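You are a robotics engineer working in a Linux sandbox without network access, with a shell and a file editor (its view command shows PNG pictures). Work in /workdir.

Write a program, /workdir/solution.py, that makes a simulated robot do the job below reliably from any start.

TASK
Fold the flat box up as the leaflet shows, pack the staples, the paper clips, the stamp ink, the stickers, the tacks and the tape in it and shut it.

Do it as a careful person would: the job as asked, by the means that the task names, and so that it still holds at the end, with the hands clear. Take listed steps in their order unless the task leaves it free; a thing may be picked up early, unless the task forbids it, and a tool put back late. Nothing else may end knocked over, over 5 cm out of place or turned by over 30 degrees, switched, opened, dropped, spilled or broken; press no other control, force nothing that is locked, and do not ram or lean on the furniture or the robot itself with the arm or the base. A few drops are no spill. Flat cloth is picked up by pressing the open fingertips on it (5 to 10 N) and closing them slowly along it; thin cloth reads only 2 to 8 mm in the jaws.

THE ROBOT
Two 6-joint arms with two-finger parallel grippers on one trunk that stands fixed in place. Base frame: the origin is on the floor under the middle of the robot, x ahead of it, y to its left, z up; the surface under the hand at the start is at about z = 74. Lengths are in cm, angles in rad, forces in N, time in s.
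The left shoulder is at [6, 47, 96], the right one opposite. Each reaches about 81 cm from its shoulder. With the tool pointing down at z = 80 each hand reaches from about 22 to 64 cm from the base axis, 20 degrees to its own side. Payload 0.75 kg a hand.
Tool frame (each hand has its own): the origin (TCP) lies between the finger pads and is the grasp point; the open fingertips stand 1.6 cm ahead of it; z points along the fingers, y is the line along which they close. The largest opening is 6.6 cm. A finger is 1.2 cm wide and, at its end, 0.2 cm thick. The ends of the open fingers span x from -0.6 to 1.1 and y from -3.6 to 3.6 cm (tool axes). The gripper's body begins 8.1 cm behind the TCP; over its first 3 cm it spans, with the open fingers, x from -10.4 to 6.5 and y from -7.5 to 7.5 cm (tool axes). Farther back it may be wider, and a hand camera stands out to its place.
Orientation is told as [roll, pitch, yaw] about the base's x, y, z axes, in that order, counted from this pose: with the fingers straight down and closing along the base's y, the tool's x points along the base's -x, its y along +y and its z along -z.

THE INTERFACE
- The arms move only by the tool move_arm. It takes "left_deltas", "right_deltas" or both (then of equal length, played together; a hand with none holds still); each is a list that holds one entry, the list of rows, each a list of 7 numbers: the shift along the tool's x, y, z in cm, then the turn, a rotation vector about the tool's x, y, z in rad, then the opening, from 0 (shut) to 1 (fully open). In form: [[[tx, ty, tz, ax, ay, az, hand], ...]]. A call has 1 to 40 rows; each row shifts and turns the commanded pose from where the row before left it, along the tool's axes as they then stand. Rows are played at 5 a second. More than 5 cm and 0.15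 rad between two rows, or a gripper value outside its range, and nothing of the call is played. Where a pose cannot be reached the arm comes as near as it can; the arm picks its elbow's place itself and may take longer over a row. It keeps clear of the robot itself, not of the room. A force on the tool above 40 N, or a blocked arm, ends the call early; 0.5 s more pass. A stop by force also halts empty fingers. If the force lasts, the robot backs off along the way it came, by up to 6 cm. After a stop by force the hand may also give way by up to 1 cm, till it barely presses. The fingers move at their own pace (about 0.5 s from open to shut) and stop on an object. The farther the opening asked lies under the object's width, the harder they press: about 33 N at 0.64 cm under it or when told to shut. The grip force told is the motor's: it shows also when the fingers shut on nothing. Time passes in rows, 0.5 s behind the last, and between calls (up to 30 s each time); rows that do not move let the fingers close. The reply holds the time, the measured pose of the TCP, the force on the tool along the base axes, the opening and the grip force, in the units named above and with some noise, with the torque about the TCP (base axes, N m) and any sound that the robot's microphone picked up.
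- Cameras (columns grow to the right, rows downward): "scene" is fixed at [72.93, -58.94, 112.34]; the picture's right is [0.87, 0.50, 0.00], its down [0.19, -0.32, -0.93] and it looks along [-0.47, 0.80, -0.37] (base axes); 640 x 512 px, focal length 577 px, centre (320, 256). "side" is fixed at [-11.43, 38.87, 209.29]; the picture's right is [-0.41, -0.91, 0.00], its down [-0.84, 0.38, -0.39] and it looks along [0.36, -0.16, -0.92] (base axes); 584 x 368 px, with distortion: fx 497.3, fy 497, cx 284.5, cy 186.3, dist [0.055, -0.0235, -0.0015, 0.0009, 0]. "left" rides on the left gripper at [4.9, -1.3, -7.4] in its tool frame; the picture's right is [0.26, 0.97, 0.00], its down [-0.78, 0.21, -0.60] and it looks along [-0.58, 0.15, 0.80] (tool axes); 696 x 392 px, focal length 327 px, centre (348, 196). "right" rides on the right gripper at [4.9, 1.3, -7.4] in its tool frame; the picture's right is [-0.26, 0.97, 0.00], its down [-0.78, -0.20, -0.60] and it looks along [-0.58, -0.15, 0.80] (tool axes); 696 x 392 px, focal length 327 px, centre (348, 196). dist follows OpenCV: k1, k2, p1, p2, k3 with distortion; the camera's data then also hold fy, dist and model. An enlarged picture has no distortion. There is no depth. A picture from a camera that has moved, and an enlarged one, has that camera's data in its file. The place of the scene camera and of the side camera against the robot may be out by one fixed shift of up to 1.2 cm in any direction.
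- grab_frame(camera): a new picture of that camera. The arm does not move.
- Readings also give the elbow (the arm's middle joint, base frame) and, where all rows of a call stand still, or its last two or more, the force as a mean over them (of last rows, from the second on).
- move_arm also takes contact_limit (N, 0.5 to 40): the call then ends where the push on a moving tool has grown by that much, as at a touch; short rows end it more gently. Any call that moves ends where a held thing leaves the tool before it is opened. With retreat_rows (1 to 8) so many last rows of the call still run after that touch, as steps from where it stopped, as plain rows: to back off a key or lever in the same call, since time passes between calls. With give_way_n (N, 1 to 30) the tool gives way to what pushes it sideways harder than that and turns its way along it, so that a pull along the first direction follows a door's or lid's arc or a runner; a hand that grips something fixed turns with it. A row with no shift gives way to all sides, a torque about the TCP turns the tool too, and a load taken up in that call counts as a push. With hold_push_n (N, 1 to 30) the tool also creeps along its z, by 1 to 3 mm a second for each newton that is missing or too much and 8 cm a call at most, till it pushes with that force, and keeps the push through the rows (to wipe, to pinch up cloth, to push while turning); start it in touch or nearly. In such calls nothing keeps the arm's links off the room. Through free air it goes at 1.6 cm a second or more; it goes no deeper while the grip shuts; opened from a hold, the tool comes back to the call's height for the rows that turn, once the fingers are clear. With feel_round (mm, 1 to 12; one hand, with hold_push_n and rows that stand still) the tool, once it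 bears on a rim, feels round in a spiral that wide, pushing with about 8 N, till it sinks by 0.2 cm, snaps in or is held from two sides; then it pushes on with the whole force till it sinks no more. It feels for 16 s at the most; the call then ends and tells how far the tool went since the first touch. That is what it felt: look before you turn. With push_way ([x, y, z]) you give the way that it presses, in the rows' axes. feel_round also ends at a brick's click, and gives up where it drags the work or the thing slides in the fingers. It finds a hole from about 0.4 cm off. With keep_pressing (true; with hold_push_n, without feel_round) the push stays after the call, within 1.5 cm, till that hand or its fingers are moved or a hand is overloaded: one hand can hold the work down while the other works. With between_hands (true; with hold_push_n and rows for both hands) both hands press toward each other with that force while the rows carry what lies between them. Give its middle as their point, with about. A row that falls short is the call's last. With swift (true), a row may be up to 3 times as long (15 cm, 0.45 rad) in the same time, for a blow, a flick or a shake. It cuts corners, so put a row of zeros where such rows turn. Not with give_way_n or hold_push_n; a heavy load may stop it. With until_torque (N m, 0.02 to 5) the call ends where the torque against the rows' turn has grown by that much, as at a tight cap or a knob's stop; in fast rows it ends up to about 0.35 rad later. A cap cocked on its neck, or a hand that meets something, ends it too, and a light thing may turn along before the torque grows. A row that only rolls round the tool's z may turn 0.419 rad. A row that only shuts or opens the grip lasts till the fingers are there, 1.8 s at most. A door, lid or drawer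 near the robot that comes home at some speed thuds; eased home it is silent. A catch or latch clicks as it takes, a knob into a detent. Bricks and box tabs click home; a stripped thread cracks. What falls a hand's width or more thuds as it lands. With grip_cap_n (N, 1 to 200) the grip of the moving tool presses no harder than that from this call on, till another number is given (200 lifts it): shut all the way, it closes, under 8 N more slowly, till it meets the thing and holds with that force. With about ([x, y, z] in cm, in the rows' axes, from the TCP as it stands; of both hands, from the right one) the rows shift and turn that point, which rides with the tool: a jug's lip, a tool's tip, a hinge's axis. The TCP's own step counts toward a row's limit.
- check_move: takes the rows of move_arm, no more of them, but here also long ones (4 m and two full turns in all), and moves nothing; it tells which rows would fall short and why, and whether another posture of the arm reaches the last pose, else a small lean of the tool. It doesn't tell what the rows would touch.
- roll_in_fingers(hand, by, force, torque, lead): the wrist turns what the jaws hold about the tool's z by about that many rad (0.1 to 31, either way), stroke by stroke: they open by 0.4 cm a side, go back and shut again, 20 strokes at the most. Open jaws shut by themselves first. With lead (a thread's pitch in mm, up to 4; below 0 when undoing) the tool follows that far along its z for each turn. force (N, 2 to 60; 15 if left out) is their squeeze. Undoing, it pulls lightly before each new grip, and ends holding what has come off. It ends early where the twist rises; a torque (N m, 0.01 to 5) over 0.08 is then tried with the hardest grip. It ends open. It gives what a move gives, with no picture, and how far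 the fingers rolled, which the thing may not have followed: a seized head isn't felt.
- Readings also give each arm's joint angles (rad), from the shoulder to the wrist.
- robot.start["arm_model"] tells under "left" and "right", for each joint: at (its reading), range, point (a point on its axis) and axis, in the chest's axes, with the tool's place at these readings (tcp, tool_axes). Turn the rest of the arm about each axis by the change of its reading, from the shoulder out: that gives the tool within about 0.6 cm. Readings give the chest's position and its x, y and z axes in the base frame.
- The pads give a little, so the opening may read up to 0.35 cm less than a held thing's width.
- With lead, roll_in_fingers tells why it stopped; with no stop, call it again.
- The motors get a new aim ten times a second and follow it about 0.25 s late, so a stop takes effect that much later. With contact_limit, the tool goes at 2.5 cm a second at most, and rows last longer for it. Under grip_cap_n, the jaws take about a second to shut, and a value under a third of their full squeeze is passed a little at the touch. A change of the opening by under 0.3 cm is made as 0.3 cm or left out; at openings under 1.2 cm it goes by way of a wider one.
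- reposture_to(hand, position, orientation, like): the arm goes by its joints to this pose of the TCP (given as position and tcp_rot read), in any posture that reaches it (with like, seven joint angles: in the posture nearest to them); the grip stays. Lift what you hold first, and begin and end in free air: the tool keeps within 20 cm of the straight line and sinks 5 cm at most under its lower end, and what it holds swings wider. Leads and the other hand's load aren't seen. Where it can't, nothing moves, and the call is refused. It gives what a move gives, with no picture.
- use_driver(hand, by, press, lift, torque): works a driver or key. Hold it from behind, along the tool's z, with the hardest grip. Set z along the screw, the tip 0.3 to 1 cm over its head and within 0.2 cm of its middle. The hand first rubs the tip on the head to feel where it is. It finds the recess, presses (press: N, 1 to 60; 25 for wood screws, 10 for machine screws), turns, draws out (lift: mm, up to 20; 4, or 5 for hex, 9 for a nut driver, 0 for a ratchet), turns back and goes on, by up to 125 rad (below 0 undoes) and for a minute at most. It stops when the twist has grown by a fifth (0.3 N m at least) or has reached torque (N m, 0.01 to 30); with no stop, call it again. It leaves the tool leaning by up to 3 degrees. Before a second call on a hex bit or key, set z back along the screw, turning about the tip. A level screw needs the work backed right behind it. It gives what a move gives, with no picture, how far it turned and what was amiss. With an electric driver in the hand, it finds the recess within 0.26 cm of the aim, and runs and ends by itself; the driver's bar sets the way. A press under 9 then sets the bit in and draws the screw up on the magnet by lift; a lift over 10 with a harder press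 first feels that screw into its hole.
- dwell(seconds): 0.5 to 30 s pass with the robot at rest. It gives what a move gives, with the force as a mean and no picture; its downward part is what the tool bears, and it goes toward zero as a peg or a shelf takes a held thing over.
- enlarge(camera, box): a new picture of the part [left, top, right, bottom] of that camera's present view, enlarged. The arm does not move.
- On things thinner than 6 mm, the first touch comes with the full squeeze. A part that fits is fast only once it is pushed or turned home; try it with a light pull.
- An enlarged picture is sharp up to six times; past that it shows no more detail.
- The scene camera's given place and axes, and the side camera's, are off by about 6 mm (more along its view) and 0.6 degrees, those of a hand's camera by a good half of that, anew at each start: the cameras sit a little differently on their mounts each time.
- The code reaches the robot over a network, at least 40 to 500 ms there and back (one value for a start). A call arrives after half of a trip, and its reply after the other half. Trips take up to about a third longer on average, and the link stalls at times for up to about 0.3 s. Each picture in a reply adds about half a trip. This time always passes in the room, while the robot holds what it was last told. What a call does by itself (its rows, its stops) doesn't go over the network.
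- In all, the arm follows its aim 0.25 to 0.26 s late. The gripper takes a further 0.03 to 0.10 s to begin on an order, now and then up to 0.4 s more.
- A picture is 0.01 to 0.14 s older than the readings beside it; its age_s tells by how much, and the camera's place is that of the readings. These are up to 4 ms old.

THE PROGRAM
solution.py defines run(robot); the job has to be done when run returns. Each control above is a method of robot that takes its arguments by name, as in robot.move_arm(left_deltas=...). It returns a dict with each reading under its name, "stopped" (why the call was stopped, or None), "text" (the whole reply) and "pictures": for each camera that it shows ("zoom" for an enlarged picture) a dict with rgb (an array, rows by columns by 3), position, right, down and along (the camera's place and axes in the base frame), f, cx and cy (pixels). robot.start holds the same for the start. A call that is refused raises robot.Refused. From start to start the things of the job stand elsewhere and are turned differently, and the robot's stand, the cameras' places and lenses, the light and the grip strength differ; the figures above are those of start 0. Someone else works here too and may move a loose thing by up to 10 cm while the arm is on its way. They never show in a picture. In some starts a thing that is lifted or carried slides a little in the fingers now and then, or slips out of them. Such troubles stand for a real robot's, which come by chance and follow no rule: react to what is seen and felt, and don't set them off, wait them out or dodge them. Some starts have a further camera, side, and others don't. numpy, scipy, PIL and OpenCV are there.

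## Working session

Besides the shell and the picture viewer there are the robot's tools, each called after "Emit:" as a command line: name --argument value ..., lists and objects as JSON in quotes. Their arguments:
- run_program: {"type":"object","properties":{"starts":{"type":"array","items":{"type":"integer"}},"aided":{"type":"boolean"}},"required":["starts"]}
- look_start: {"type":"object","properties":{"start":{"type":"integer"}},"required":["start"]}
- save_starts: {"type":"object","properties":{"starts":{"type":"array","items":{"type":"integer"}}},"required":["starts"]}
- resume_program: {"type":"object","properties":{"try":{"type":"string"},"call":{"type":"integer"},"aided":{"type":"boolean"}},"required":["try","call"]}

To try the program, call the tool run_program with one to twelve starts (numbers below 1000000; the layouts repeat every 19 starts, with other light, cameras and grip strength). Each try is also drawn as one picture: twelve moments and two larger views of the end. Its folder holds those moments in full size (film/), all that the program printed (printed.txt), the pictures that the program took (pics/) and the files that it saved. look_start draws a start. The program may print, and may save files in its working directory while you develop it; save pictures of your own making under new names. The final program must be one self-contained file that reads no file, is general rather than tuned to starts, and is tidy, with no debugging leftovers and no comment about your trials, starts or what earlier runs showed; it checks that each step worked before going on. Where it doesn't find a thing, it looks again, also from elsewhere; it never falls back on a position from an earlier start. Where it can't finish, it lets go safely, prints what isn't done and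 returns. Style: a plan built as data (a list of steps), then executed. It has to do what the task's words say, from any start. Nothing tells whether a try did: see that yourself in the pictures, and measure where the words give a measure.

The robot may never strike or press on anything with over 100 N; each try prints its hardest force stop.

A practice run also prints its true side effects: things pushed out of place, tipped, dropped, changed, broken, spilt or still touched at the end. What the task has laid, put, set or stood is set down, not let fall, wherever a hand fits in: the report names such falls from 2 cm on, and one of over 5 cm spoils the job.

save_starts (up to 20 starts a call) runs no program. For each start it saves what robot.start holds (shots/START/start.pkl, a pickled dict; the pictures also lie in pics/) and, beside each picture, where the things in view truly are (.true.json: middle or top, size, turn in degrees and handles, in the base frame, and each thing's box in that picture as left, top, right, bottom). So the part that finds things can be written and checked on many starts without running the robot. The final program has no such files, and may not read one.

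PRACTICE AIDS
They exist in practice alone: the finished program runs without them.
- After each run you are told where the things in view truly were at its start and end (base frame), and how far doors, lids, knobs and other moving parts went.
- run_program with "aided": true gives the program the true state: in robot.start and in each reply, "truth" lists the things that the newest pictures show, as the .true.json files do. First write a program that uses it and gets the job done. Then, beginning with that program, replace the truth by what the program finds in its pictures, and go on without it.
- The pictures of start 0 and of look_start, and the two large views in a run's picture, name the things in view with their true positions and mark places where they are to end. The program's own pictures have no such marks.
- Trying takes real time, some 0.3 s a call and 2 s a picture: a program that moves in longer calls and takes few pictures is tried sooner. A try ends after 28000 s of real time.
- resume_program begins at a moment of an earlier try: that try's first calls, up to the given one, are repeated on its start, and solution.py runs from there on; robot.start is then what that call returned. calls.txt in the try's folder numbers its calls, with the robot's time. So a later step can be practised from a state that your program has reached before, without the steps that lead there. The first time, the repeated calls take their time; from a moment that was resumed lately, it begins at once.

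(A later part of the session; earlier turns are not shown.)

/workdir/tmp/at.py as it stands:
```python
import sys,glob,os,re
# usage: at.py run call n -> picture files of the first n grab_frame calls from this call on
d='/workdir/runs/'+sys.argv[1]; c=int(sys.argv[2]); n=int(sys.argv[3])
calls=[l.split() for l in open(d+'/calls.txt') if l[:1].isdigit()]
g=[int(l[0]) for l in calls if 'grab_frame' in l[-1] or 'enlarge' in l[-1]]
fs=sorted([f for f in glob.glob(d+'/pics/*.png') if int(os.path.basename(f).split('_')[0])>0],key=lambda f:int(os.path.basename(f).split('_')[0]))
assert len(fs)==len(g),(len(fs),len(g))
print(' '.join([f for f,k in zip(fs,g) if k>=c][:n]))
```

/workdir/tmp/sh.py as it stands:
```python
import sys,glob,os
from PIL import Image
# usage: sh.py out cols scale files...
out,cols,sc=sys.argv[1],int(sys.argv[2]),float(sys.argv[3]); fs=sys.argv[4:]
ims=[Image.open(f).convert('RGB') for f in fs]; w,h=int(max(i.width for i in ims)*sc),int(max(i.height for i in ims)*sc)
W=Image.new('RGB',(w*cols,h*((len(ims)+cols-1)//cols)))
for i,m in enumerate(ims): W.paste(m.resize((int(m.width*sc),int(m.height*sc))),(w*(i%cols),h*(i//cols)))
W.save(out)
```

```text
Done at 504 s: turn in the left front ear.
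Done at 537 s: turn in the left back ear.
Done at 577 s: turn in the right back ear.
Done at 629 s: turn in the right front ear.
Done at 669 s: raise the inner wall.
Done at 720 s: raise the front wall.
Done at 747 s: crease the top of the front wall.
Done at 835 s: roll the inner wall over the ears.
Done at 835 s: click the inner wall's tabs home.
Done at 953 s: raise the left lid wing.
Done at 1054 s: raise the right lid wing.
Done at 1155 s: raise the lid flap.
Done at 1230 s: pack the staples.
Done at 1321 s: pack the paper clips.
Done at 1390 s: pack the stamp ink.
Done at 1460 s: pack the stickers.
Done at 1532 s: pack the tacks.
Done at 1603 s: pack the tape.
Done at 1608 s: raise the left lid wing.
Done at 1612 s: raise the right lid wing.
Done at 1699 s: stand the back wall up with the lid.
Done at 1774 s: shut the lid.
The box is folded, packed and shut.

start 309: the program ran to its end; ended at 1818 s after 998 calls; force stops 0; side effects: none; picture: runs/134_start309/film.png
truly, at the start (base frame, cm): flat box middle [37.8, 17.2, 74.1], turned 6.0 degrees; staples middle [47.7, -12.1, 75.3], turned 174.0 degrees; flat box inside top [37.8, 17.4, 74.3], turned 6.0 degrees; paper clips middle [39.0, -10.6, 75.4], turned 167.0 degrees; stamp ink middle [46.4, -19.7, 75.7], turned 173.0 degrees; stickers middle [37.7, -18.3, 75.3], turned 169.0 degrees; tacks middle [45.1, -27.4, 75.4], turned 176.0 degrees; tape middle [36.4, -26.0, 75.3], turned 168.0 degrees; flat box front wall middle [39.0, 5.9, 74.1], turned to -0.0 degrees (shut 90.0, open 0.0); flat box wall top middle [39.3, 3.0, 74.1], turned to -0.0 degrees (shut 90.0, open 0.0); flat box inner wall middle [39.7, 0.0, 74.1], turned to -0.0 degrees (shut 90.0, open 0.0); flat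 box left front ear middle [26.3, 4.6, 74.1], turned to -0.0 degrees (shut 90.0, open 0.0); flat box left side middle [25.0, 15.8, 74.1], turned to -0.0 degrees (shut 90.0, open 0.0); flat box right front ear middle [51.7, 7.4, 74.1], turned to -0.0 degrees (shut 90.0, open 0.0); flat box right side middle [50.5, 18.6, 74.1], turned to 0.0 degrees (shut 90.0, open 0.0); grey goods tray middle [42.0, -19.0, 74.6], turned 171.0 degrees
truly, at the end (base frame, cm): flat box middle [36.6, 17.8, 74.1], turned 5.0 degrees; staples middle [42.7, 15.2, 75.2], turned -175.0 degrees; paper clips middle [31.4, 14.9, 75.3], turned -175.0 degrees; stamp ink middle [36.3, 20.9, 75.6], turned -175.0 degrees; stickers middle [41.8, 20.8, 75.2], turned -175.0 degrees; tacks middle [30.4, 20.3, 75.3], turned -174.0 degrees; tape middle [36.9, 15.5, 75.2], turned 171.0 degrees; flat box back wall middle [35.8, 26.5, 76.8], turned to 87.7 degrees (shut 90.0, open 0.0); flat box left back ear middle [28.7, 25.4, 76.8], turned to 89.5 degrees (shut 90.0, open 0.0); flat box right back ear middle [43.1, 26.7, 76.8], turned to 89.5 degrees (shut 90.0, open 0.0); flat box lid middle [36.6, 18.5, 79.2], turned to 94.0 degrees (shut 90.0, open 0.0); grey goods tray middle [42.0, -19.0, 74.6], turned 171.0 degrees; flat box left lid wing middle [27.0, 17.3, 77.1], turned to 92.1 degrees (shut 90.0, open 0.0); flat box left side middle [26.5, 16.8, 76.8], turned to 89.6 degrees (shut 90.0, open 0.0); flat box right lid wing middle [46.0, 19.0, 77.1], turned to 97.0 degrees (shut 90.0, open 0.0); flat box right side middle [46.8, 18.7, 76.8], turned to 89.6 degrees (shut 90.0, open 0.0)
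truly, parts that move: flat box front wall turns from 90 (shut) to 0 (open) degrees: -0 at the start, -0.2 to 90.6 on the way, 89.5 at the end; flat box wall top turns from 90 (shut) to 0 (open) degrees: -0 at the start, -0.1 to 97.3 on the way, 81.2 at the end; flat box inner wall turns from 90 (shut) to 0 (open) degrees: -0 at the start, -0.1 to 108.8 on the way, 97.9 at the end; flat box left front ear turns from 90 (shut) to 0 (open) degrees: -0 at the start, -29.1 to 157.3 on the way, 89.6 at the end; flat box left side turns from 90 (shut) to 0 (open) degrees: -0 at the start, -0 to 147.1 on the way, 89.6 at the end; flat box right front ear turns from 90 (shut) to 0 (open) degrees: -0 at the start, -65.1 to 153.4 on the way, 89.6 at the end; flat box right side turns from 90 (shut) to 0 (open) degrees: 0 at the start, 0 to 156.9 on the way, 89.6 at the end; flat box left back ear turns from 90 (shut) to 0 (open) degrees: 0 at the start, -29 to 157.7 on the way, 89.5 at the end
Done at 79 s: find the flat box.
Done at 96 s: find the leaflet and the tray.
Done at 176 s: feel how high the box lies.
Done at 202 s: feel how far the table goes.
Done at 316 s: raise the right side.
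Done at 444 s: raise the left side.
Done at 481 s: turn in the left front ear.
Done at 513 s: turn in the left back ear.
Done at 554 s: turn in the right back ear.
Done at 591 s: turn in the right front ear.
Done at 638 s: raise the inner wall.
Done at 698 s: raise the front wall.
Done at 734 s: crease the top of the front wall.
Done at 832 s: roll the inner wall over the ears.
Done at 832 s: click the inner wall's tabs home.
Done at 953 s: raise the left lid wing.
Done at 1065 s: raise the right lid wing.
Done at 1156 s: raise the lid flap.
Done at 1243 s: pack the staples.
Done at 1323 s: pack the paper clips.
Done at 1405 s: pack the stamp ink.
Done at 1486 s: pack the stickers.
Done at 1564 s: pack the tacks.
Done at 1645 s: pack the tape.
Done at 1651 s: raise the left lid wing.
Done at 1651 s: raise the right lid wing.
Done at 1723 s: stand the back wall up with the lid.
Done at 1813 s: shut the lid.
The box is folded, packed and shut.

start 311: the program ran to its end; ended at 1869 s after 1189 calls; force stops 0; side effects: none; picture: runs/134_start311/film.png
truly, at the start (base frame, cm): flat box middle [26.5, 5.1, 74.1], turned 13.0 degrees; staples middle [35.6, -34.9, 75.3], turned 5.0 degrees; flat box inside top [26.5, 5.3, 74.3], turned 13.0 degrees; paper clips middle [44.4, -34.5, 75.4], turned -2.0 degrees; stamp ink middle [35.3, -27.1, 75.7], turned 4.0 degrees; stickers middle [44.1, -26.7, 75.3], turned 0.0 degrees; tacks middle [35.0, -19.3, 75.4], turned 7.0 degrees; tape middle [43.8, -18.9, 75.3], turned -1.0 degrees; grey goods tray middle [39.7, -26.9, 74.6], turned 2.0 degrees; flat box front wall middle [29.0, -5.9, 74.1], turned to -0.0 degrees (shut 90.0, open 0.0); flat box wall top middle [29.6, -8.8, 74.1], turned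 to -0.0 degrees (shut 90.0, open 0.0); flat box inner wall middle [30.3, -11.7, 74.1], turned to -0.0 degrees (shut 90.0, open 0.0); flat box right side middle [39.0, 7.9, 74.1], turned to 0.0 degrees (shut 90.0, open 0.0); flat box right front ear middle [41.5, -3.1, 74.1], turned to -0.0 degrees (shut 90.0, open 0.0); flat box left side middle [14.0, 2.3, 74.1], turned to 0.0 degrees (shut 90.0, open 0.0); flat box left front ear middle [16.5, -8.6, 74.1], turned to -0.0 degrees (shut 90.0, open 0.0)
truly, at the end (base frame, cm): flat box middle [35.8, 16.5, 74.1], turned 10.0 degrees; staples middle [41.5, 14.8, 75.2], turned 9.0 degrees; paper clips middle [30.8, 13.1, 75.3], turned 10.0 degrees; stamp ink middle [35.3, 20.0, 75.6], turned 10.0 degrees; stickers middle [41.0, 20.4, 75.2], turned 10.0 degrees; tacks middle [29.2, 18.6, 75.3], turned 9.0 degrees; tape middle [36.5, 14.5, 75.2], turned -11.0 degrees; grey goods tray middle [39.7, -26.9, 74.6], turned 2.0 degrees; flat box back wall middle [34.3, 25.1, 76.8], turned to 87.8 degrees (shut 90.0, open 0.0); flat box left back ear middle [27.2, 23.5, 76.8], turned to 89.5 degrees (shut 90.0, open 0.0); flat box right back ear middle [41.5, 26.0, 76.8], turned to 89.6 degrees (shut 90.0, open 0.0); flat box lid middle [35.7, 17.2, 79.1], turned to 94.5 degrees (shut 90.0, open 0.0); flat box left lid wing middle [26.4, 15.3, 77.1], turned to 96.9 degrees (shut 90.0, open 0.0); flat box right lid wing middle [45.1, 18.6, 77.1], turned to 95.8 degrees (shut 90.0, open 0.0); flat box left side middle [25.8, 14.7, 76.8], turned to 89.7 degrees (shut 90.0, open 0.0); flat box right side middle [45.8, 18.3, 76.8], turned to 89.7 degrees (shut 90.0, open 0.0)
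truly, parts that move: flat box front wall turns from 90 (shut) to 0 (open) degrees: -0 at the start, -0.5 to 90.7 on the way, 89.5 at the end; flat box wall top turns from 90 (shut) to 0 (open) degrees: -0 at the start, -0 to 100.8 on the way, 80.5 at the end; flat box inner wall turns from 90 (shut) to 0 (open) degrees: -0 at the start, -0 to 109 on the way, 98.6 at the end; flat box right side turns from 90 (shut) to 0 (open) degrees: 0 at the start, 0 to 145.3 on the way, 89.7 at the end; flat box right front ear turns from 90 (shut) to 0 (open) degrees: -0 at the start, -25 to 159.1 on the way, 89.6 at the end; flat box left side turns from 90 (shut) to 0 (open) degrees: 0 at the start, 0 to 159.7 on the way, 89.7 at the end; flat box left front ear turns from 90 (shut) to 0 (open) degrees: -0 at the start, -69.2 to 158.9 on the way, 89.6 at the end; flat box lid turns from 90 (shut) to 0 (open) degrees: 0 at the start, -0.7 to 94.6 on the way, 94.5 at the end
Done at 70 s: find the flat box.
Done at 84 s: find the leaflet and the tray.
Done at 154 s: feel how high the box lies.
Done at 174 s: feel how far the table goes.
Done at 323 s: raise the right side.
Done at 518 s: raise the left side.
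Done at 572 s: turn in the left front ear.
Done at 605 s: turn in the left back ear.
Done at 636 s: turn in the right back ear.
Done at 688 s: turn in the right front ear.
Done at 731 s: raise the inner wall.
Done at 783 s: raise the front wall.
Done at 810 s: crease the top of the front wall.
Done at 903 s: roll the inner wall over the ears.
Done at 903 s: click the inner wall's tabs home.
Done at 1025 s: raise the left lid wing.
Done at 1146 s: raise the right lid wing.
Done at 1283 s: raise the lid flap.
Done at 1352 s: pack the staples.
Done at 1431 s: pack the paper clips.
Done at 1497 s: pack the stamp ink.
Done at 1566 s: pack the stickers.
Done at 1634 s: pack the tacks.
Done at 1700 s: pack the tape.
Done at 1705 s: raise the left lid wing.
Done at 1705 s: raise the right lid wing.
Done at 1792 s: stand the back wall up with the lid.
Done at 1864 s: shut the lid.
The box is folded, packed and shut.

start 313: the program ran to its end; ended at 1531 s after 985 calls; force stops 1, the hardest at 44 N; side effects: none; picture: runs/134_start313/film.png
truly, at the start (base frame, cm): flat box middle [31.2, 30.9, 74.1], turned 18.0 degrees; staples middle [32.9, -6.7, 75.3], turned -47.0 degrees; flat box inside top [31.2, 31.1, 74.3], turned 18.0 degrees; paper clips middle [38.6, -13.4, 75.4], turned -54.0 degrees; stamp ink middle [38.8, -1.6, 75.7], turned -48.0 degrees; stickers middle [44.5, -8.3, 75.3], turned -52.0 degrees; tacks middle [44.8, 3.4, 75.4], turned -45.0 degrees; tape middle [50.5, -3.3, 75.3], turned -53.0 degrees; flat box leaflet middle [60.6, 38.2, 87.3], turned -91.0 degrees; flat box right side middle [43.4, 34.9, 74.1], turned to 0.0 degrees (shut 90.0, open 0.0); flat box right front ear middle [46.9, 24.2, 74.1], turned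 to -0.0 degrees (shut 90.0, open 0.0); flat box right back ear middle [39.9, 45.6, 74.1], turned to 0.0 degrees (shut 90.0, open 0.0); grey goods tray middle [41.7, -5.0, 74.6], turned -50.0 degrees; flat box front wall middle [34.7, 20.2, 74.1], turned to -0.0 degrees (shut 90.0, open 0.0); flat box back wall middle [27.7, 41.7, 74.1], turned to -0.0 degrees (shut 90.0, open 0.0); flat box wall top middle [35.6, 17.3, 74.1], turned to -0.0 degrees (shut 90.0, open 0.0)
truly, at the end (base frame, cm): flat box middle [35.9, 17.7, 74.1], turned 12.0 degrees; staples middle [41.2, 15.7, 75.2], turned 12.0 degrees; flat box inside top [35.8, 17.9, 74.3], turned 12.0 degrees; paper clips middle [31.3, 14.2, 75.3], turned 11.0 degrees; stamp ink middle [35.7, 20.9, 75.6], turned -168.0 degrees; stickers middle [41.2, 21.6, 75.2], turned 12.0 degrees; tacks middle [30.0, 19.5, 75.3], turned -169.0 degrees; tape middle [36.0, 15.4, 75.2], turned -60.0 degrees; flat box back wall middle [34.1, 26.3, 76.8], turned to 87.8 degrees (shut 90.0, open 0.0); flat box right back ear middle [41.3, 27.3, 76.8], turned to 89.5 degrees (shut 90.0, open 0.0); flat box left back ear middle [27.1, 24.4, 76.8], turned to 89.5 degrees (shut 90.0, open 0.0); flat box lid middle [35.7, 18.4, 79.1], turned to 94.5 degrees (shut 90.0, open 0.0); flat box leaflet middle [60.6, 38.2, 87.3], turned -91.0 degrees; flat box left lid wing middle [26.5, 16.2, 77.1], turned to 97.4 degrees (shut 90.0, open 0.0); flat box right side middle [45.8, 19.7, 76.8], turned to 89.8 degrees (shut 90.0, open 0.0); flat box left side middle [25.9, 15.7, 76.8], turned to 90.3 degrees (shut 90.0, open 0.0)
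truly, parts that move: flat box right side turns from 90 (shut) to 0 (open) degrees: 0 at the start, 0 to 155.6 on the way, 89.8 at the end; flat box right front ear turns from 90 (shut) to 0 (open) degrees: -0 at the start, -61.1 to 158.2 on the way, 89.6 at the end; flat box right back ear turns from 90 (shut) to 0 (open) degrees: 0 at the start, -61 to 153.7 on the way, 89.5 at the end; flat box front wall turns from 90 (shut) to 0 (open) degrees: -0 at the start, -0.2 to 91.2 on the way, 89.5 at the end; flat box back wall turns from 90 (shut) to 0 (open) degrees: -0 at the start, -1.4 to 90.5 on the way, 87.8 at the end; flat box wall top turns from 90 (shut) to 0 (open) degrees: -0 at the start, -0.1 to 100.9 on the way, 81.1 at the end; flat box left side turns from 90 (shut) to 0 (open) degrees: 0 at the start, 0 to 149.4 on the way, 90.3 at the end; flat box inner wall turns from 90 (shut) to 0 (open) degrees: -0 at the start, -0 to 109.6 on the way, 98.1 at the end
Done at 53 s: find the flat box.
Done at 66 s: find the leaflet and the tray.
Done at 127 s: feel how high the box lies.
Done at 148 s: feel how far the table goes.
Done at 251 s: raise the right side.
Done at 367 s: raise the left side.
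Done at 408 s: turn in the left front ear.
Done at 447 s: turn in the left back ear.
Done at 504 s: turn in the right back ear.
Done at 532 s: turn in the right front ear.
Trying to raise the inner wall: the left hand was stopped on its way.
Done at 590 s: raise the inner wall.
Done at 645 s: raise the front wall.
Done at 670 s: crease the top of the front wall.
Done at 748 s: roll the inner wall over the ears.
Done at 748 s: click the inner wall's tabs home.
Done at 863 s: raise the left lid wing.
Done at 956 s: raise the right lid wing.
Done at 1021 s: raise the lid flap.
Done at 1078 s: pack the staples.
Done at 1147 s: pack the paper clips.
Done at 1186 s: pack the stamp ink.
Done at 1254 s: pack the stickers.
Done at 1296 s: pack the tacks.
Done at 1366 s: pack the tape.
Done at 1370 s: raise the left lid wing.
Done at 1370 s: raise the right lid wing.
Done at 1457 s: stand the back wall up with the lid.
Done at 1526 s: shut the lid.
The box is folded, packed and shut.

start 316: the program ran to its end; ended at 1542 s after 1018 calls; force stops 0; side effects: none; picture: runs/134_start316/film.png
truly, at the start (base frame, cm): flat box middle [40.3, 22.2, 74.1], turned -16.0 degrees; staples middle [36.6, -9.5, 75.3], turned -97.0 degrees; flat box inside top [40.4, 22.3, 74.3], turned -16.0 degrees; paper clips middle [35.1, -18.1, 75.4], turned -104.0 degrees; stamp ink middle [44.3, -10.8, 75.7], turned -98.0 degrees; stickers middle [42.8, -19.4, 75.3], turned -102.0 degrees; tacks middle [52.0, -12.1, 75.4], turned -95.0 degrees; tape middle [50.5, -20.8, 75.3], turned -103.0 degrees; grey goods tray middle [43.5, -15.1, 74.6], turned -100.0 degrees; flat box left front ear middle [25.0, 14.7, 74.1], turned to -0.0 degrees (shut 90.0, open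 0.0); flat box inner wall middle [35.7, 5.5, 74.1], turned to -0.0 degrees (shut 90.0, open 0.0); flat box wall top middle [36.5, 8.4, 74.1], turned to -0.0 degrees (shut 90.0, open 0.0); flat box front wall middle [37.3, 11.2, 74.1], turned to -0.0 degrees (shut 90.0, open 0.0); flat box left side middle [28.0, 25.6, 74.1], turned to 0.0 degrees (shut 90.0, open 0.0); flat box right front ear middle [49.7, 7.9, 74.1], turned to -0.0 degrees (shut 90.0, open 0.0); flat box right side middle [52.7, 18.7, 74.1], turned to 0.0 degrees (shut 90.0, open 0.0)
truly, at the end (base frame, cm): flat box middle [39.6, 12.0, 74.1], turned 8.0 degrees; staples middle [45.9, 9.7, 75.2], turned -172.0 degrees; flat box inside top [39.6, 12.2, 74.3], turned 8.0 degrees; paper clips middle [34.4, 9.1, 75.3], turned -172.0 degrees; stamp ink middle [39.1, 15.5, 75.6], turned -173.0 degrees; stickers middle [45.0, 15.6, 75.2], turned -81.0 degrees; tacks middle [33.1, 14.5, 75.3], turned 8.0 degrees; flat box back wall middle [38.4, 20.7, 76.8], turned to 87.7 degrees (shut 90.0, open 0.0); flat box left back ear middle [31.4, 19.2, 76.8], turned to 89.5 degrees (shut 90.0, open 0.0); grey goods tray middle [43.5, -15.1, 74.6], turned -100.0 degrees; flat box right back ear middle [45.6, 21.3, 76.8], turned to 89.5 degrees (shut 90.0, open 0.0); flat box lid middle [39.5, 12.7, 79.2], turned to 94.1 degrees (shut 90.0, open 0.0); flat box left lid wing middle [30.2, 11.1, 77.1], turned to 96.9 degrees (shut 90.0, open 0.0); flat box left side middle [29.6, 10.6, 76.8], turned to 90.6 degrees (shut 90.0, open 0.0); flat box right lid wing middle [49.1, 13.8, 77.1], turned to 93.9 degrees (shut 90.0, open 0.0); flat box right side middle [49.7, 13.4, 76.8], turned to 90.3 degrees (shut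 90.0, open 0.0)
truly, parts that move: flat box left front ear turns from 90 (shut) to 0 (open) degrees: -0 at the start, -56.2 to 158.2 on the way, 89.6 at the end; flat box inner wall turns from 90 (shut) to 0 (open) degrees: -0 at the start, -0 to 107.3 on the way, 96.4 at the end; flat box wall top turns from 90 (shut) to 0 (open) degrees: -0 at the start, -0.1 to 102.5 on the way, 82.7 at the end; flat box front wall turns from 90 (shut) to 0 (open) degrees: -0 at the start, -0.2 to 91.2 on the way, 89.5 at the end; flat box left side turns from 90 (shut) to 0 (open) degrees: 0 at the start, 0 to 156.1 on the way, 90.6 at the end; flat box right front ear turns from 90 (shut) to 0 (open) degrees: -0 at the start, -73.6 to 156.7 on the way, 89.6 at the end; flat box right side turns from 90 (shut) to 0 (open) degrees: 0 at the start, 0 to 159.4 on the way, 90.3 at the end; flat box left back ear turns from 90 (shut) to 0 (open) degrees: 0 at the start, -56.5 to 156.6 on the way, 89.5 at the end
Done at 62 s: find the flat box.
Done at 75 s: find the leaflet and the tray.
Done at 141 s: feel how high the box lies.
Done at 161 s: feel how far the table goes.
Done at 263 s: raise the right side.
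Done at 400 s: raise the left side.
Done at 431 s: turn in the left front ear.
Done at 461 s: turn in the left back ear.
Done at 498 s: turn in the right back ear.
Done at 530 s: turn in the right front ear.
Done at 565 s: raise the inner wall.
Done at 612 s: raise the front wall.
Done at 637 s: crease the top of the front wall.
Done at 718 s: roll the inner wall over the ears.
Done at 718 s: click the inner wall's tabs home.
Done at 818 s: raise the left lid wing.
Done at 911 s: raise the right lid wing.
Done at 979 s: raise the lid flap.
Done at 1050 s: pack the staples.
Done at 1114 s: pack the paper clips.
Trying to pack the stamp ink: the left hand was stopped on its way.
Done at 1181 s: pack the stamp ink.
Done at 1246 s: pack the stickers.
Done at 1312 s: pack the tacks.
Done at 1377 s: pack the tape.
Done at 1384 s: raise the left lid wing.
Done at 1384 s: raise the right lid wing.
Done at 1462 s: stand the back wall up with the lid.
Done at 1539 s: shut the lid.
The box is folded, packed and shut.

start 318: the program ran to its end; ended at 1537 s after 990 calls; force stops 0; side effects: none; picture: runs/134_start318/film.png
truly, at the start (base frame, cm): flat box middle [28.2, 28.9, 74.1], turned -18.0 degrees; staples middle [40.4, -17.6, 75.3], turned 46.0 degrees; flat box inside top [28.3, 29.1, 74.3], turned -18.0 degrees; paper clips middle [46.8, -11.6, 75.4], turned 39.0 degrees; stamp ink middle [35.1, -11.9, 75.7], turned 45.0 degrees; stickers middle [41.5, -5.9, 75.3], turned 41.0 degrees; tacks middle [29.8, -6.1, 75.4], turned 48.0 degrees; tape middle [36.2, -0.2, 75.3], turned 40.0 degrees; grey goods tray middle [38.3, -8.9, 74.6], turned 43.0 degrees; flat box right side middle [40.4, 25.0, 74.1], turned to 0.0 degrees (shut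 90.0, open 0.0); flat box right front ear middle [36.9, 14.3, 74.1], turned to -0.0 degrees (shut 90.0, open 0.0); flat box front wall middle [24.7, 18.1, 74.1], turned to -0.0 degrees (shut 90.0, open 0.0); flat box wall top middle [23.8, 15.3, 74.1], turned to -0.0 degrees (shut 90.0, open 0.0); flat box leaflet middle [58.7, 34.9, 87.3], turned -95.0 degrees; flat box inner wall middle [22.9, 12.5, 74.1], turned to -0.0 degrees (shut 90.0, open 0.0); flat box right back ear middle [43.9, 35.7, 74.1], turned to 0.0 degrees (shut 90.0, open 0.0)
truly, at the end (base frame, cm): flat box middle [35.0, 16.6, 74.1], turned 12.0 degrees; staples middle [40.8, 14.6, 75.2], turned -169.0 degrees; flat box inside top [35.0, 16.8, 74.3], turned 12.0 degrees; paper clips middle [30.4, 12.6, 75.3], turned 12.0 degrees; stamp ink middle [34.2, 19.9, 75.6], turned -167.0 degrees; stickers middle [39.9, 20.3, 75.2], turned 102.0 degrees; tacks middle [28.8, 18.2, 75.3], turned 12.0 degrees; tape middle [35.3, 14.3, 75.2], turned 76.0 degrees; flat box back wall middle [33.1, 25.1, 76.8], turned to 88.0 degrees (shut 90.0, open 0.0); flat box right back ear middle [40.3, 26.3, 76.8], turned to 89.5 degrees (shut 90.0, open 0.0); flat box left back ear middle [26.2, 23.2, 76.8], turned to 89.6 degrees (shut 90.0, open 0.0); flat box lid middle [34.9, 17.3, 79.1], turned to 94.3 degrees (shut 90.0, open 0.0); flat box leaflet middle [58.7, 34.9, 87.3], turned -95.0 degrees; flat box right lid wing middle [44.3, 19.1, 77.0], turned to 93.8 degrees (shut 90.0, open 0.0); grey goods tray middle [38.3, -8.9, 74.6], turned 43.0 degrees; flat box left lid wing middle [25.7, 15.0, 77.1], turned to 96.4 degrees (shut 90.0, open 0.0)
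truly, parts that move: flat box right side turns from 90 (shut) to 0 (open) degrees: 0 at the start, 0 to 152.4 on the way, 89.6 at the end; flat box right front ear turns from 90 (shut) to 0 (open) degrees: -0 at the start, -50 to 158 on the way, 89.6 at the end; flat box front wall turns from 90 (shut) to 0 (open) degrees: -0 at the start, -0.2 to 91.1 on the way, 89.5 at the end; flat box wall top turns from 90 (shut) to 0 (open) degrees: -0 at the start, -0.2 to 97.5 on the way, 80.5 at the end; flat box inner wall turns from 90 (shut) to 0 (open) degrees: -0 at the start, -0 to 109.6 on the way, 98.7 at the end; flat box right back ear turns from 90 (shut) to 0 (open) degrees: 0 at the start, -50 to 152.8 on the way, 89.5 at the end; flat box back wall turns from 90 (shut) to 0 (open) degrees: -0 at the start, -1.1 to 90.5 on the way, 88 at the end; flat box left side turns from 90 (shut) to 0 (open) degrees: 0 at the start, 0 to 152.2 on the way, 89.9 at the end
Done at 58 s: find the flat box.
Done at 71 s: find the leaflet and the tray.
Done at 132 s: feel how high the box lies.
Done at 151 s: feel how far the table goes.
Done at 266 s: raise the right side.
Done at 385 s: raise the left side.
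Done at 433 s: turn in the left front ear.
Done at 462 s: turn in the left back ear.
Done at 494 s: turn in the right back ear.
Done at 530 s: turn in the right front ear.
Done at 568 s: raise the inner wall.
Done at 621 s: raise the front wall.
Done at 649 s: crease the top of the front wall.
Done at 731 s: roll the inner wall over the ears.
Done at 731 s: click the inner wall's tabs home.
Done at 843 s: raise the left lid wing.
Done at 945 s: raise the right lid wing.
Done at 1047 s: raise the lid flap.
Done at 1118 s: pack the staples.
Done at 1187 s: pack the paper clips.
Done at 1260 s: pack the stamp ink.
Done at 1299 s: pack the stickers.
Done at 1343 s: pack the tacks.
Done at 1380 s: pack the tape.
Done at 1385 s: raise the left lid wing.
Done at 1385 s: raise the right lid wing.
Done at 1469 s: stand the back wall up with the lid.
Done at 1535 s: shut the lid.
The box is folded, packed and shut.

start 319: the program ran to its end; ended at 1658 s after 1042 calls; force stops 3, the hardest at 40 N; side effects: none; picture: runs/134_start319/film.png
truly, at the start (base frame, cm): flat box middle [31.6, 28.4, 74.1], turned -8.0 degrees; staples middle [48.9, -12.4, 75.3], turned 115.0 degrees; flat box inside top [31.6, 28.5, 74.3], turned -8.0 degrees; paper clips middle [45.6, -4.2, 75.4], turned 108.0 degrees; stamp ink middle [41.7, -15.3, 75.7], turned 114.0 degrees; stickers middle [38.4, -7.2, 75.3], turned 110.0 degrees; tacks middle [34.5, -18.3, 75.4], turned 117.0 degrees; tape middle [31.1, -10.1, 75.3], turned 109.0 degrees; grey goods tray middle [40.0, -11.2, 74.6], turned 112.0 degrees; flat box wall top middle [29.5, 14.2, 74.1], turned to -0.0 degrees (shut 90.0, open 0.0); flat box front wall middle [30.0, 17.1, 74.1], turned to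 -0.0 degrees (shut 90.0, open 0.0); flat box inner wall middle [29.1, 11.3, 74.1], turned to -0.0 degrees (shut 90.0, open 0.0); flat box right front ear middle [42.6, 15.4, 74.1], turned to -0.0 degrees (shut 90.0, open 0.0); flat box left front ear middle [17.3, 19.0, 74.1], turned to -0.0 degrees (shut 90.0, open 0.0); flat box right side middle [44.3, 26.5, 74.1], turned to 0.0 degrees (shut 90.0, open 0.0); flat box left side middle [18.9, 30.2, 74.1], turned to 0.0 degrees (shut 90.0, open 0.0)
truly, at the end (base frame, cm): flat box middle [36.1, 15.1, 74.1], turned 8.0 degrees; flat box inside top [36.1, 15.2, 74.3], turned 8.0 degrees; paper clips middle [30.9, 11.7, 75.3], turned -173.0 degrees; stamp ink middle [35.5, 18.3, 75.6], turned -172.0 degrees; stickers middle [41.6, 18.3, 75.2], turned 7.0 degrees; tacks middle [29.8, 17.4, 75.3], turned -172.0 degrees; tape middle [36.4, 13.0, 75.2], turned 23.0 degrees; flat box back wall middle [34.9, 23.7, 76.8], turned to 87.8 degrees (shut 90.0, open 0.0); flat box left back ear middle [27.8, 22.3, 76.8], turned to 89.5 degrees (shut 90.0, open 0.0); flat box lid middle [36.0, 15.8, 79.1], turned to 94.5 degrees (shut 90.0, open 0.0); grey goods tray middle [40.0, -11.2, 74.6], turned 112.0 degrees; flat box left lid wing middle [26.6, 14.2, 77.1], turned to 95.1 degrees (shut 90.0, open 0.0); flat box left side middle [26.1, 13.6, 76.8], turned to 89.7 degrees (shut 90.0, open 0.0); flat box right lid wing middle [45.6, 16.9, 77.0], turned to 92.7 degrees (shut 90.0, open 0.0); flat box right side middle [46.2, 16.5, 76.8], turned to 89.7 degrees (shut 90.0, open 0.0); flat box leaflet middle [64.3, 31.9, 87.3], turned -94.0 degrees
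truly, parts that move: flat box wall top turns from 90 (shut) to 0 (open) degrees: -0 at the start, -0.5 to 97 on the way, 80.3 at the end; flat box front wall turns from 90 (shut) to 0 (open) degrees: -0 at the start, -0.2 to 90.7 on the way, 89.5 at the end; flat box inner wall turns from 90 (shut) to 0 (open) degrees: -0 at the start, -0 to 110 on the way, 98.8 at the end; flat box right front ear turns from 90 (shut) to 0 (open) degrees: -0 at the start, -28 to 156.2 on the way, 89.6 at the end; flat box left front ear turns from 90 (shut) to 0 (open) degrees: -0 at the start, -33 to 159.7 on the way, 89.6 at the end; flat box right side turns from 90 (shut) to 0 (open) degrees: 0 at the start, 0 to 146.9 on the way, 89.7 at the end; flat box left side turns from 90 (shut) to 0 (open) degrees: 0 at the start, 0 to 148.1 on the way, 89.7 at the end; flat box back wall turns from 90 (shut) to 0 (open) degrees: -0 at the start, -0.9 to 90.5 on the way, 87.8 at the end
Done at 60 s: find the flat box.
Done at 74 s: find the leaflet and the tray.
Done at 139 s: feel how high the box lies.
Done at 160 s: feel how far the table goes.
Done at 264 s: raise the right side.
Done at 390 s: raise the left side.
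Done at 424 s: turn in the left front ear.
Done at 456 s: turn in the left back ear.
Done at 505 s: turn in the right back ear.
Done at 540 s: turn in the right front ear.
Done at 574 s: raise the inner wall.
Trying to raise the front wall: the right hand was stopped on its way.
Done at 708 s: raise the front wall.
Done at 740 s: crease the top of the front wall.
Done at 827 s: roll the inner wall over the ears.
Done at 827 s: click the inner wall's tabs home.
Done at 938 s: raise the left lid wing.
Done at 1057 s: raise the right lid wing.
Done at 1161 s: raise the lid flap.
Done at 1233 s: pack the staples.
Done at 1305 s: pack the paper clips.
Done at 1370 s: pack the stamp ink.
Done at 1405 s: pack the stickers.
Done at 1472 s: pack the tacks.
Done at 1504 s: pack the tape.
Done at 1510 s: raise the left lid wing.
Done at 1516 s: raise the right lid wing.
Done at 1583 s: stand the back wall up with the lid.
Done at 1654 s: shut the lid.
The box is folded, packed and shut.

start 321: the program ran to its end; ended at 1824 s after 1055 calls; force stops 6, the hardest at 40 N; side effects: none; picture: runs/134_start321/film.png
truly, at the start (base frame, cm): flat box middle [27.4, 29.0, 74.1], turned -6.0 degrees; staples middle [47.7, -10.3, 75.3], turned 97.0 degrees; flat box inside top [27.4, 29.2, 74.3], turned -6.0 degrees; paper clips middle [47.1, -1.5, 75.4], turned 90.0 degrees; stamp ink middle [39.9, -10.8, 75.7], turned 96.0 degrees; stickers middle [39.3, -2.1, 75.3], turned 92.0 degrees; tacks middle [32.1, -11.4, 75.4], turned 99.0 degrees; tape middle [31.5, -2.6, 75.3], turned 91.0 degrees; flat box right side middle [40.1, 27.7, 74.1], turned to 0.0 degrees (shut 90.0, open 0.0); flat box right front ear middle [38.9, 16.5, 74.1], turned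 to -0.0 degrees (shut 90.0, open 0.0); flat box leaflet middle [59.5, 31.0, 87.3], turned -93.0 degrees; flat box front wall middle [26.2, 17.8, 74.1], turned to -0.0 degrees (shut 90.0, open 0.0); flat box wall top middle [25.9, 14.8, 74.1], turned to -0.0 degrees (shut 90.0, open 0.0); flat box right back ear middle [41.3, 38.9, 74.1], turned to 0.0 degrees (shut 90.0, open 0.0); flat box inner wall middle [25.6, 11.9, 74.1], turned to -0.0 degrees (shut 90.0, open 0.0); flat box back wall middle [28.6, 40.3, 74.1], turned to -0.0 degrees (shut 90.0, open 0.0)
truly, at the end (base frame, cm): flat box middle [36.3, 17.6, 74.1], turned 10.0 degrees; staples middle [42.4, 15.8, 75.2], turned 10.0 degrees; flat box inside top [36.3, 17.8, 74.3], turned 10.0 degrees; paper clips middle [31.5, 14.2, 75.3], turned 10.0 degrees; stamp ink middle [35.5, 20.8, 75.6], turned 12.0 degrees; stickers middle [41.7, 21.4, 75.2], turned 10.0 degrees; tacks middle [29.7, 19.5, 75.3], turned 10.0 degrees; tape middle [36.9, 15.6, 75.2], turned 33.0 degrees; flat box back wall middle [34.7, 26.3, 76.8], turned to 87.8 degrees (shut 90.0, open 0.0); flat box right back ear middle [41.9, 27.1, 76.8], turned to 89.6 degrees (shut 90.0, open 0.0); flat box left back ear middle [27.7, 24.5, 76.8], turned to 89.5 degrees (shut 90.0, open 0.0); flat box lid middle [36.2, 18.3, 79.1], turned to 94.5 degrees (shut 90.0, open 0.0); flat box leaflet middle [59.5, 31.0, 87.3], turned -93.0 degrees; flat box right lid wing middle [45.6, 19.8, 77.1], turned to 96.5 degrees (shut 90.0, open 0.0); flat box left lid wing middle [26.9, 16.4, 77.1], turned to 97.0 degrees (shut 90.0, open 0.0); flat box right side middle [46.3, 19.5, 76.8], turned to 89.7 degrees (shut 90.0, open 0.0)
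truly, parts that move: flat box right side turns from 90 (shut) to 0 (open) degrees: 0 at the start, 0 to 144.7 on the way, 89.7 at the end; flat box right front ear turns from 90 (shut) to 0 (open) degrees: -0 at the start, -18.9 to 158.1 on the way, 89.6 at the end; flat box front wall turns from 90 (shut) to 0 (open) degrees: -0 at the start, -0.2 to 90.6 on the way, 89.5 at the end; flat box wall top turns from 90 (shut) to 0 (open) degrees: -0 at the start, -0.2 to 97.5 on the way, 80.4 at the end; flat box right back ear turns from 90 (shut) to 0 (open) degrees: 0 at the start, -19.1 to 150.1 on the way, 89.6 at the end; flat box inner wall turns from 90 (shut) to 0 (open) degrees: -0 at the start, -0.1 to 109.8 on the way, 98.7 at the end; flat box back wall turns from 90 (shut) to 0 (open) degrees: -0 at the start, -0.9 to 90.5 on the way, 87.8 at the end; flat box left side turns from 90 (shut) to 0 (open) degrees: 0 at the start, 0 to 152.1 on the way, 89.7 at the end
Done at 66 s: find the flat box.
Done at 81 s: find the leaflet and the tray.
Done at 126 s: feel how high the box lies.
Done at 147 s: feel how far the table goes.
Done at 420 s: raise the right side.
Done at 543 s: raise the left side.
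Done at 593 s: turn in the left front ear.
Done at 637 s: turn in the left back ear.
Done at 677 s: turn in the right back ear.
Done at 717 s: turn in the right front ear.
Done at 759 s: raise the inner wall.
Done at 817 s: raise the front wall.
Done at 848 s: crease the top of the front wall.
Done at 940 s: roll the inner wall over the ears.
Done at 940 s: click the inner wall's tabs home.
Done at 1076 s: raise the left lid wing.
Done at 1187 s: raise the right lid wing.
Done at 1296 s: raise the lid flap.
Done at 1371 s: pack the staples.
Done at 1421 s: pack the paper clips.
Done at 1497 s: pack the stamp ink.
Done at 1563 s: pack the stickers.
Done at 1605 s: pack the tacks.
Done at 1647 s: pack the tape.
Done at 1652 s: raise the left lid wing.
Done at 1652 s: raise the right lid wing.
Done at 1745 s: stand the back wall up with the lid.
Done at 1820 s: shut the lid.
The box is folded, packed and shut.
```

```bash
cd /workdir && F=""; for s in 304 305 306 307 308 309 311 313 316 318 319 321; do F="$F $(ls runs/134_start$s/pics/*.png | awk -F/ '{print $NF" "$0}' | sort -n | tail -1 | cut -d' ' -f2)"; done; python3 tmp/sh.py tmp/a.png 4 0.5 $F; F=""; for p in 304:1620 316:1384 319:1516; do s=${p%:*}; t=${p#*:}; c=$(awk -v t=$t '$1+0>0 && $2+0>=t-9 {print $1; exit}' runs/134_start$s/calls.txt); c2=$(awk -v t=$t '$1+0>0 && $2+0>=t+72 {print $1; exit}' runs/134_start$s/calls.txt); F="$F $(python3 tmp/at.py 134_start$s $c 1) $(python3 tmp/at.py 134_start$s $c2 1) $(ls runs/134_start$s/film/11_*.png)"; done; python3 tmp/sh.py tmp/b.png 3 0.62 $F; cmp solution.py solution_134.py && cmp solution.py runs/134_start304/solution.py && echo same
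```

```text
same
```

View /workdir/tmp/a.png

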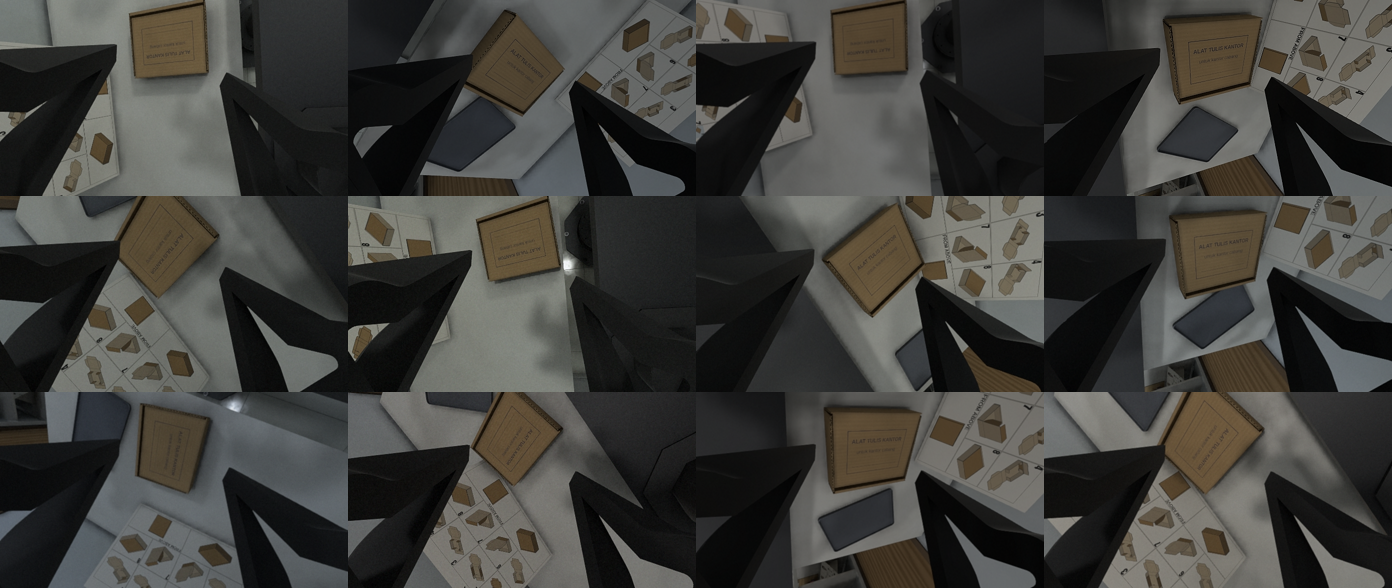

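View /workdir/tmp/b.png

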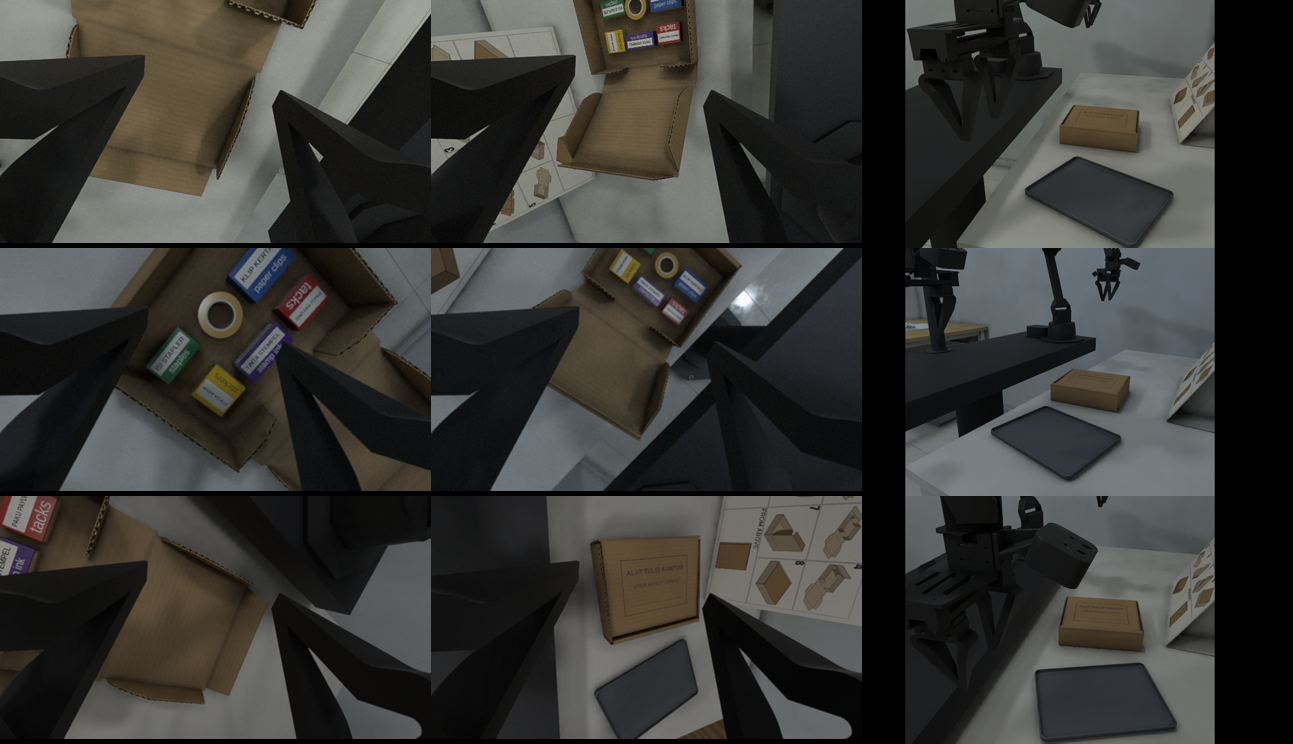

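```bash
cd /workdir && cmp solution.py solution_134.py && echo same && wc -l solution.py && python3 -m py_compile solution.py && echo compiles; ls -d */134_start319* 134_start319* 2>/dev/null; cat tmp/at.py; cat tmp/sh.py
```

```text
same
2426 solution.py
compiles
runs/134_start319
import sys,glob,os,re
# usage: at.py run call n -> picture files of the first n grab_frame calls from this call on
d='/workdir/runs/'+sys.argv[1]; c=int(sys.argv[2]); n=int(sys.argv[3])
calls=[l.split() for l in open(d+'/calls.txt') if l[:1].isdigit()]
g=[int(l[0]) for l in calls if 'grab_frame' in l[-1] or 'enlarge' in l[-1]]
fs=sorted([f for f in glob.glob(d+'/pics/*.png') if int(os.path.basename(f).split('_')[0])>0],key=lambda f:int(os.path.basename(f).split('_')[0]))
assert len(fs)==len(g),(len(fs),len(g))
print(' '.join([f for f,k in zip(fs,g) if k>=c][:n]))
import sys,glob,os
from PIL import Image
# usage: sh.py out cols scale files...
out,cols,sc=sys.argv[1],int(sys.argv[2]),float(sys.argv[3]); fs=sys.argv[4:]
ims=[Image.open(f).convert('RGB') for f in fs]; w,h=int(max(i.width for i in ims)*sc),int(max(i.height for i in ims)*sc)
W=Image.new('RGB',(w*cols,h*((len(ims)+cols-1)//cols)))
for i,m in enumerate(ims): W.paste(m.resize((int(m.width*sc),int(m.height*sc))),(w*(i%cols),h*(i//cols)))
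W.save(out)
```

```bash
cd /workdir && d=$(find . -maxdepth 3 -type d -name '134_start319*' | head -1); echo $d; ls $d | head -20; tail -40 $d/printed.txt; ls $d/pics/*.png | wc -l; ls $d/film
```

```text
./runs/134_start319
calls.txt
film
film.png
pics
printed.txt
solution.py
Done at 60 s: find the flat box.
Done at 74 s: find the leaflet and the tray.
Done at 139 s: feel how high the box lies.
Done at 160 s: feel how far the table goes.
Done at 264 s: raise the right side.
Done at 390 s: raise the left side.
Done at 424 s: turn in the left front ear.
Done at 456 s: turn in the left back ear.
Done at 505 s: turn in the right back ear.
Done at 540 s: turn in the right front ear.
Done at 574 s: raise the inner wall.
Trying to raise the front wall: the right hand was stopped on its way.
Done at 708 s: raise the front wall.
Done at 740 s: crease the top of the front wall.
Done at 827 s: roll the inner wall over the ears.
Done at 827 s: click the inner wall's tabs home.
Done at 938 s: raise the left lid wing.
Done at 1057 s: raise the right lid wing.
Done at 1161 s: raise the lid flap.
Done at 1233 s: pack the staples.
Done at 1305 s: pack the paper clips.
Done at 1370 s: pack the stamp ink.
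Done at 1405 s: pack the stickers.
Done at 1472 s: pack the tacks.
Done at 1504 s: pack the tape.
Done at 1510 s: raise the left lid wing.
Done at 1516 s: raise the right lid wing.
Done at 1583 s: stand the back wall up with the lid.
Done at 1654 s: shut the lid.
The box is folded, packed and shut.
136
00_0s.png
01_50s.png
02_101s.png
03_155s.png
04_244s.png
05_384s.png
06_594s.png
07_730s.png
08_901s.png
09_1108s.png
10_1364s.png
11_1658s.png
```

```bash
cd /workdir && awk '$2>=1195 && $2<=1530' runs/134_start319/calls.txt | grep -n -E 'grab_frame|enlarge' | head -50; head -3 runs/134_start319/calls.txt
```

```text
6:718 1205.0 s grab_frame
12:724 1211.0 s grab_frame
31:743 1233.5 s grab_frame
33:745 1237.5 s grab_frame
40:752 1247.8 s grab_frame
60:772 1274.6 s grab_frame
65:777 1281.1 s grab_frame
85:797 1304.7 s grab_frame
87:799 1307.0 s grab_frame
94:806 1316.4 s grab_frame
114:826 1345.2 s grab_frame
120:832 1351.3 s grab_frame
134:846 1370.1 s grab_frame
136:848 1372.8 s grab_frame
142:854 1379.7 s grab_frame
162:874 1405.2 s grab_frame
164:876 1407.7 s grab_frame
169:881 1415.7 s grab_frame
189:901 1443.5 s grab_frame
195:907 1449.6 s grab_frame
215:927 1472.3 s grab_frame
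217:929 1474.7 s grab_frame
223:935 1481.5 s grab_frame
241:953 1504.4 s grab_frame
243:955 1507.2 s grab_frame
245:957 1510.4 s grab_frame
247:959 1513.7 s grab_frame
249:961 1515.8 s grab_frame
251:963 1518.4 s grab_frame
1 1.9 s move_arm
2 2.7 s reposture_to
3 2.9 s grab_frame
```

```bash
cd /workdir && f=""; for c in 743 797 846 874 927 953; do f="$f $(python3 tmp/at.py 134_start319 $c 1)"; done; echo $f; python3 tmp/sh.py tmp/c319.png 2 1.0 $f
```

```text
/workdir/runs/134_start319/pics/804_left.png /workdir/runs/134_start319/pics/859_left.png /workdir/runs/134_start319/pics/909_left.png /workdir/runs/134_start319/pics/937_left.png /workdir/runs/134_start319/pics/991_left.png /workdir/runs/134_start319/pics/1017_left.png
```

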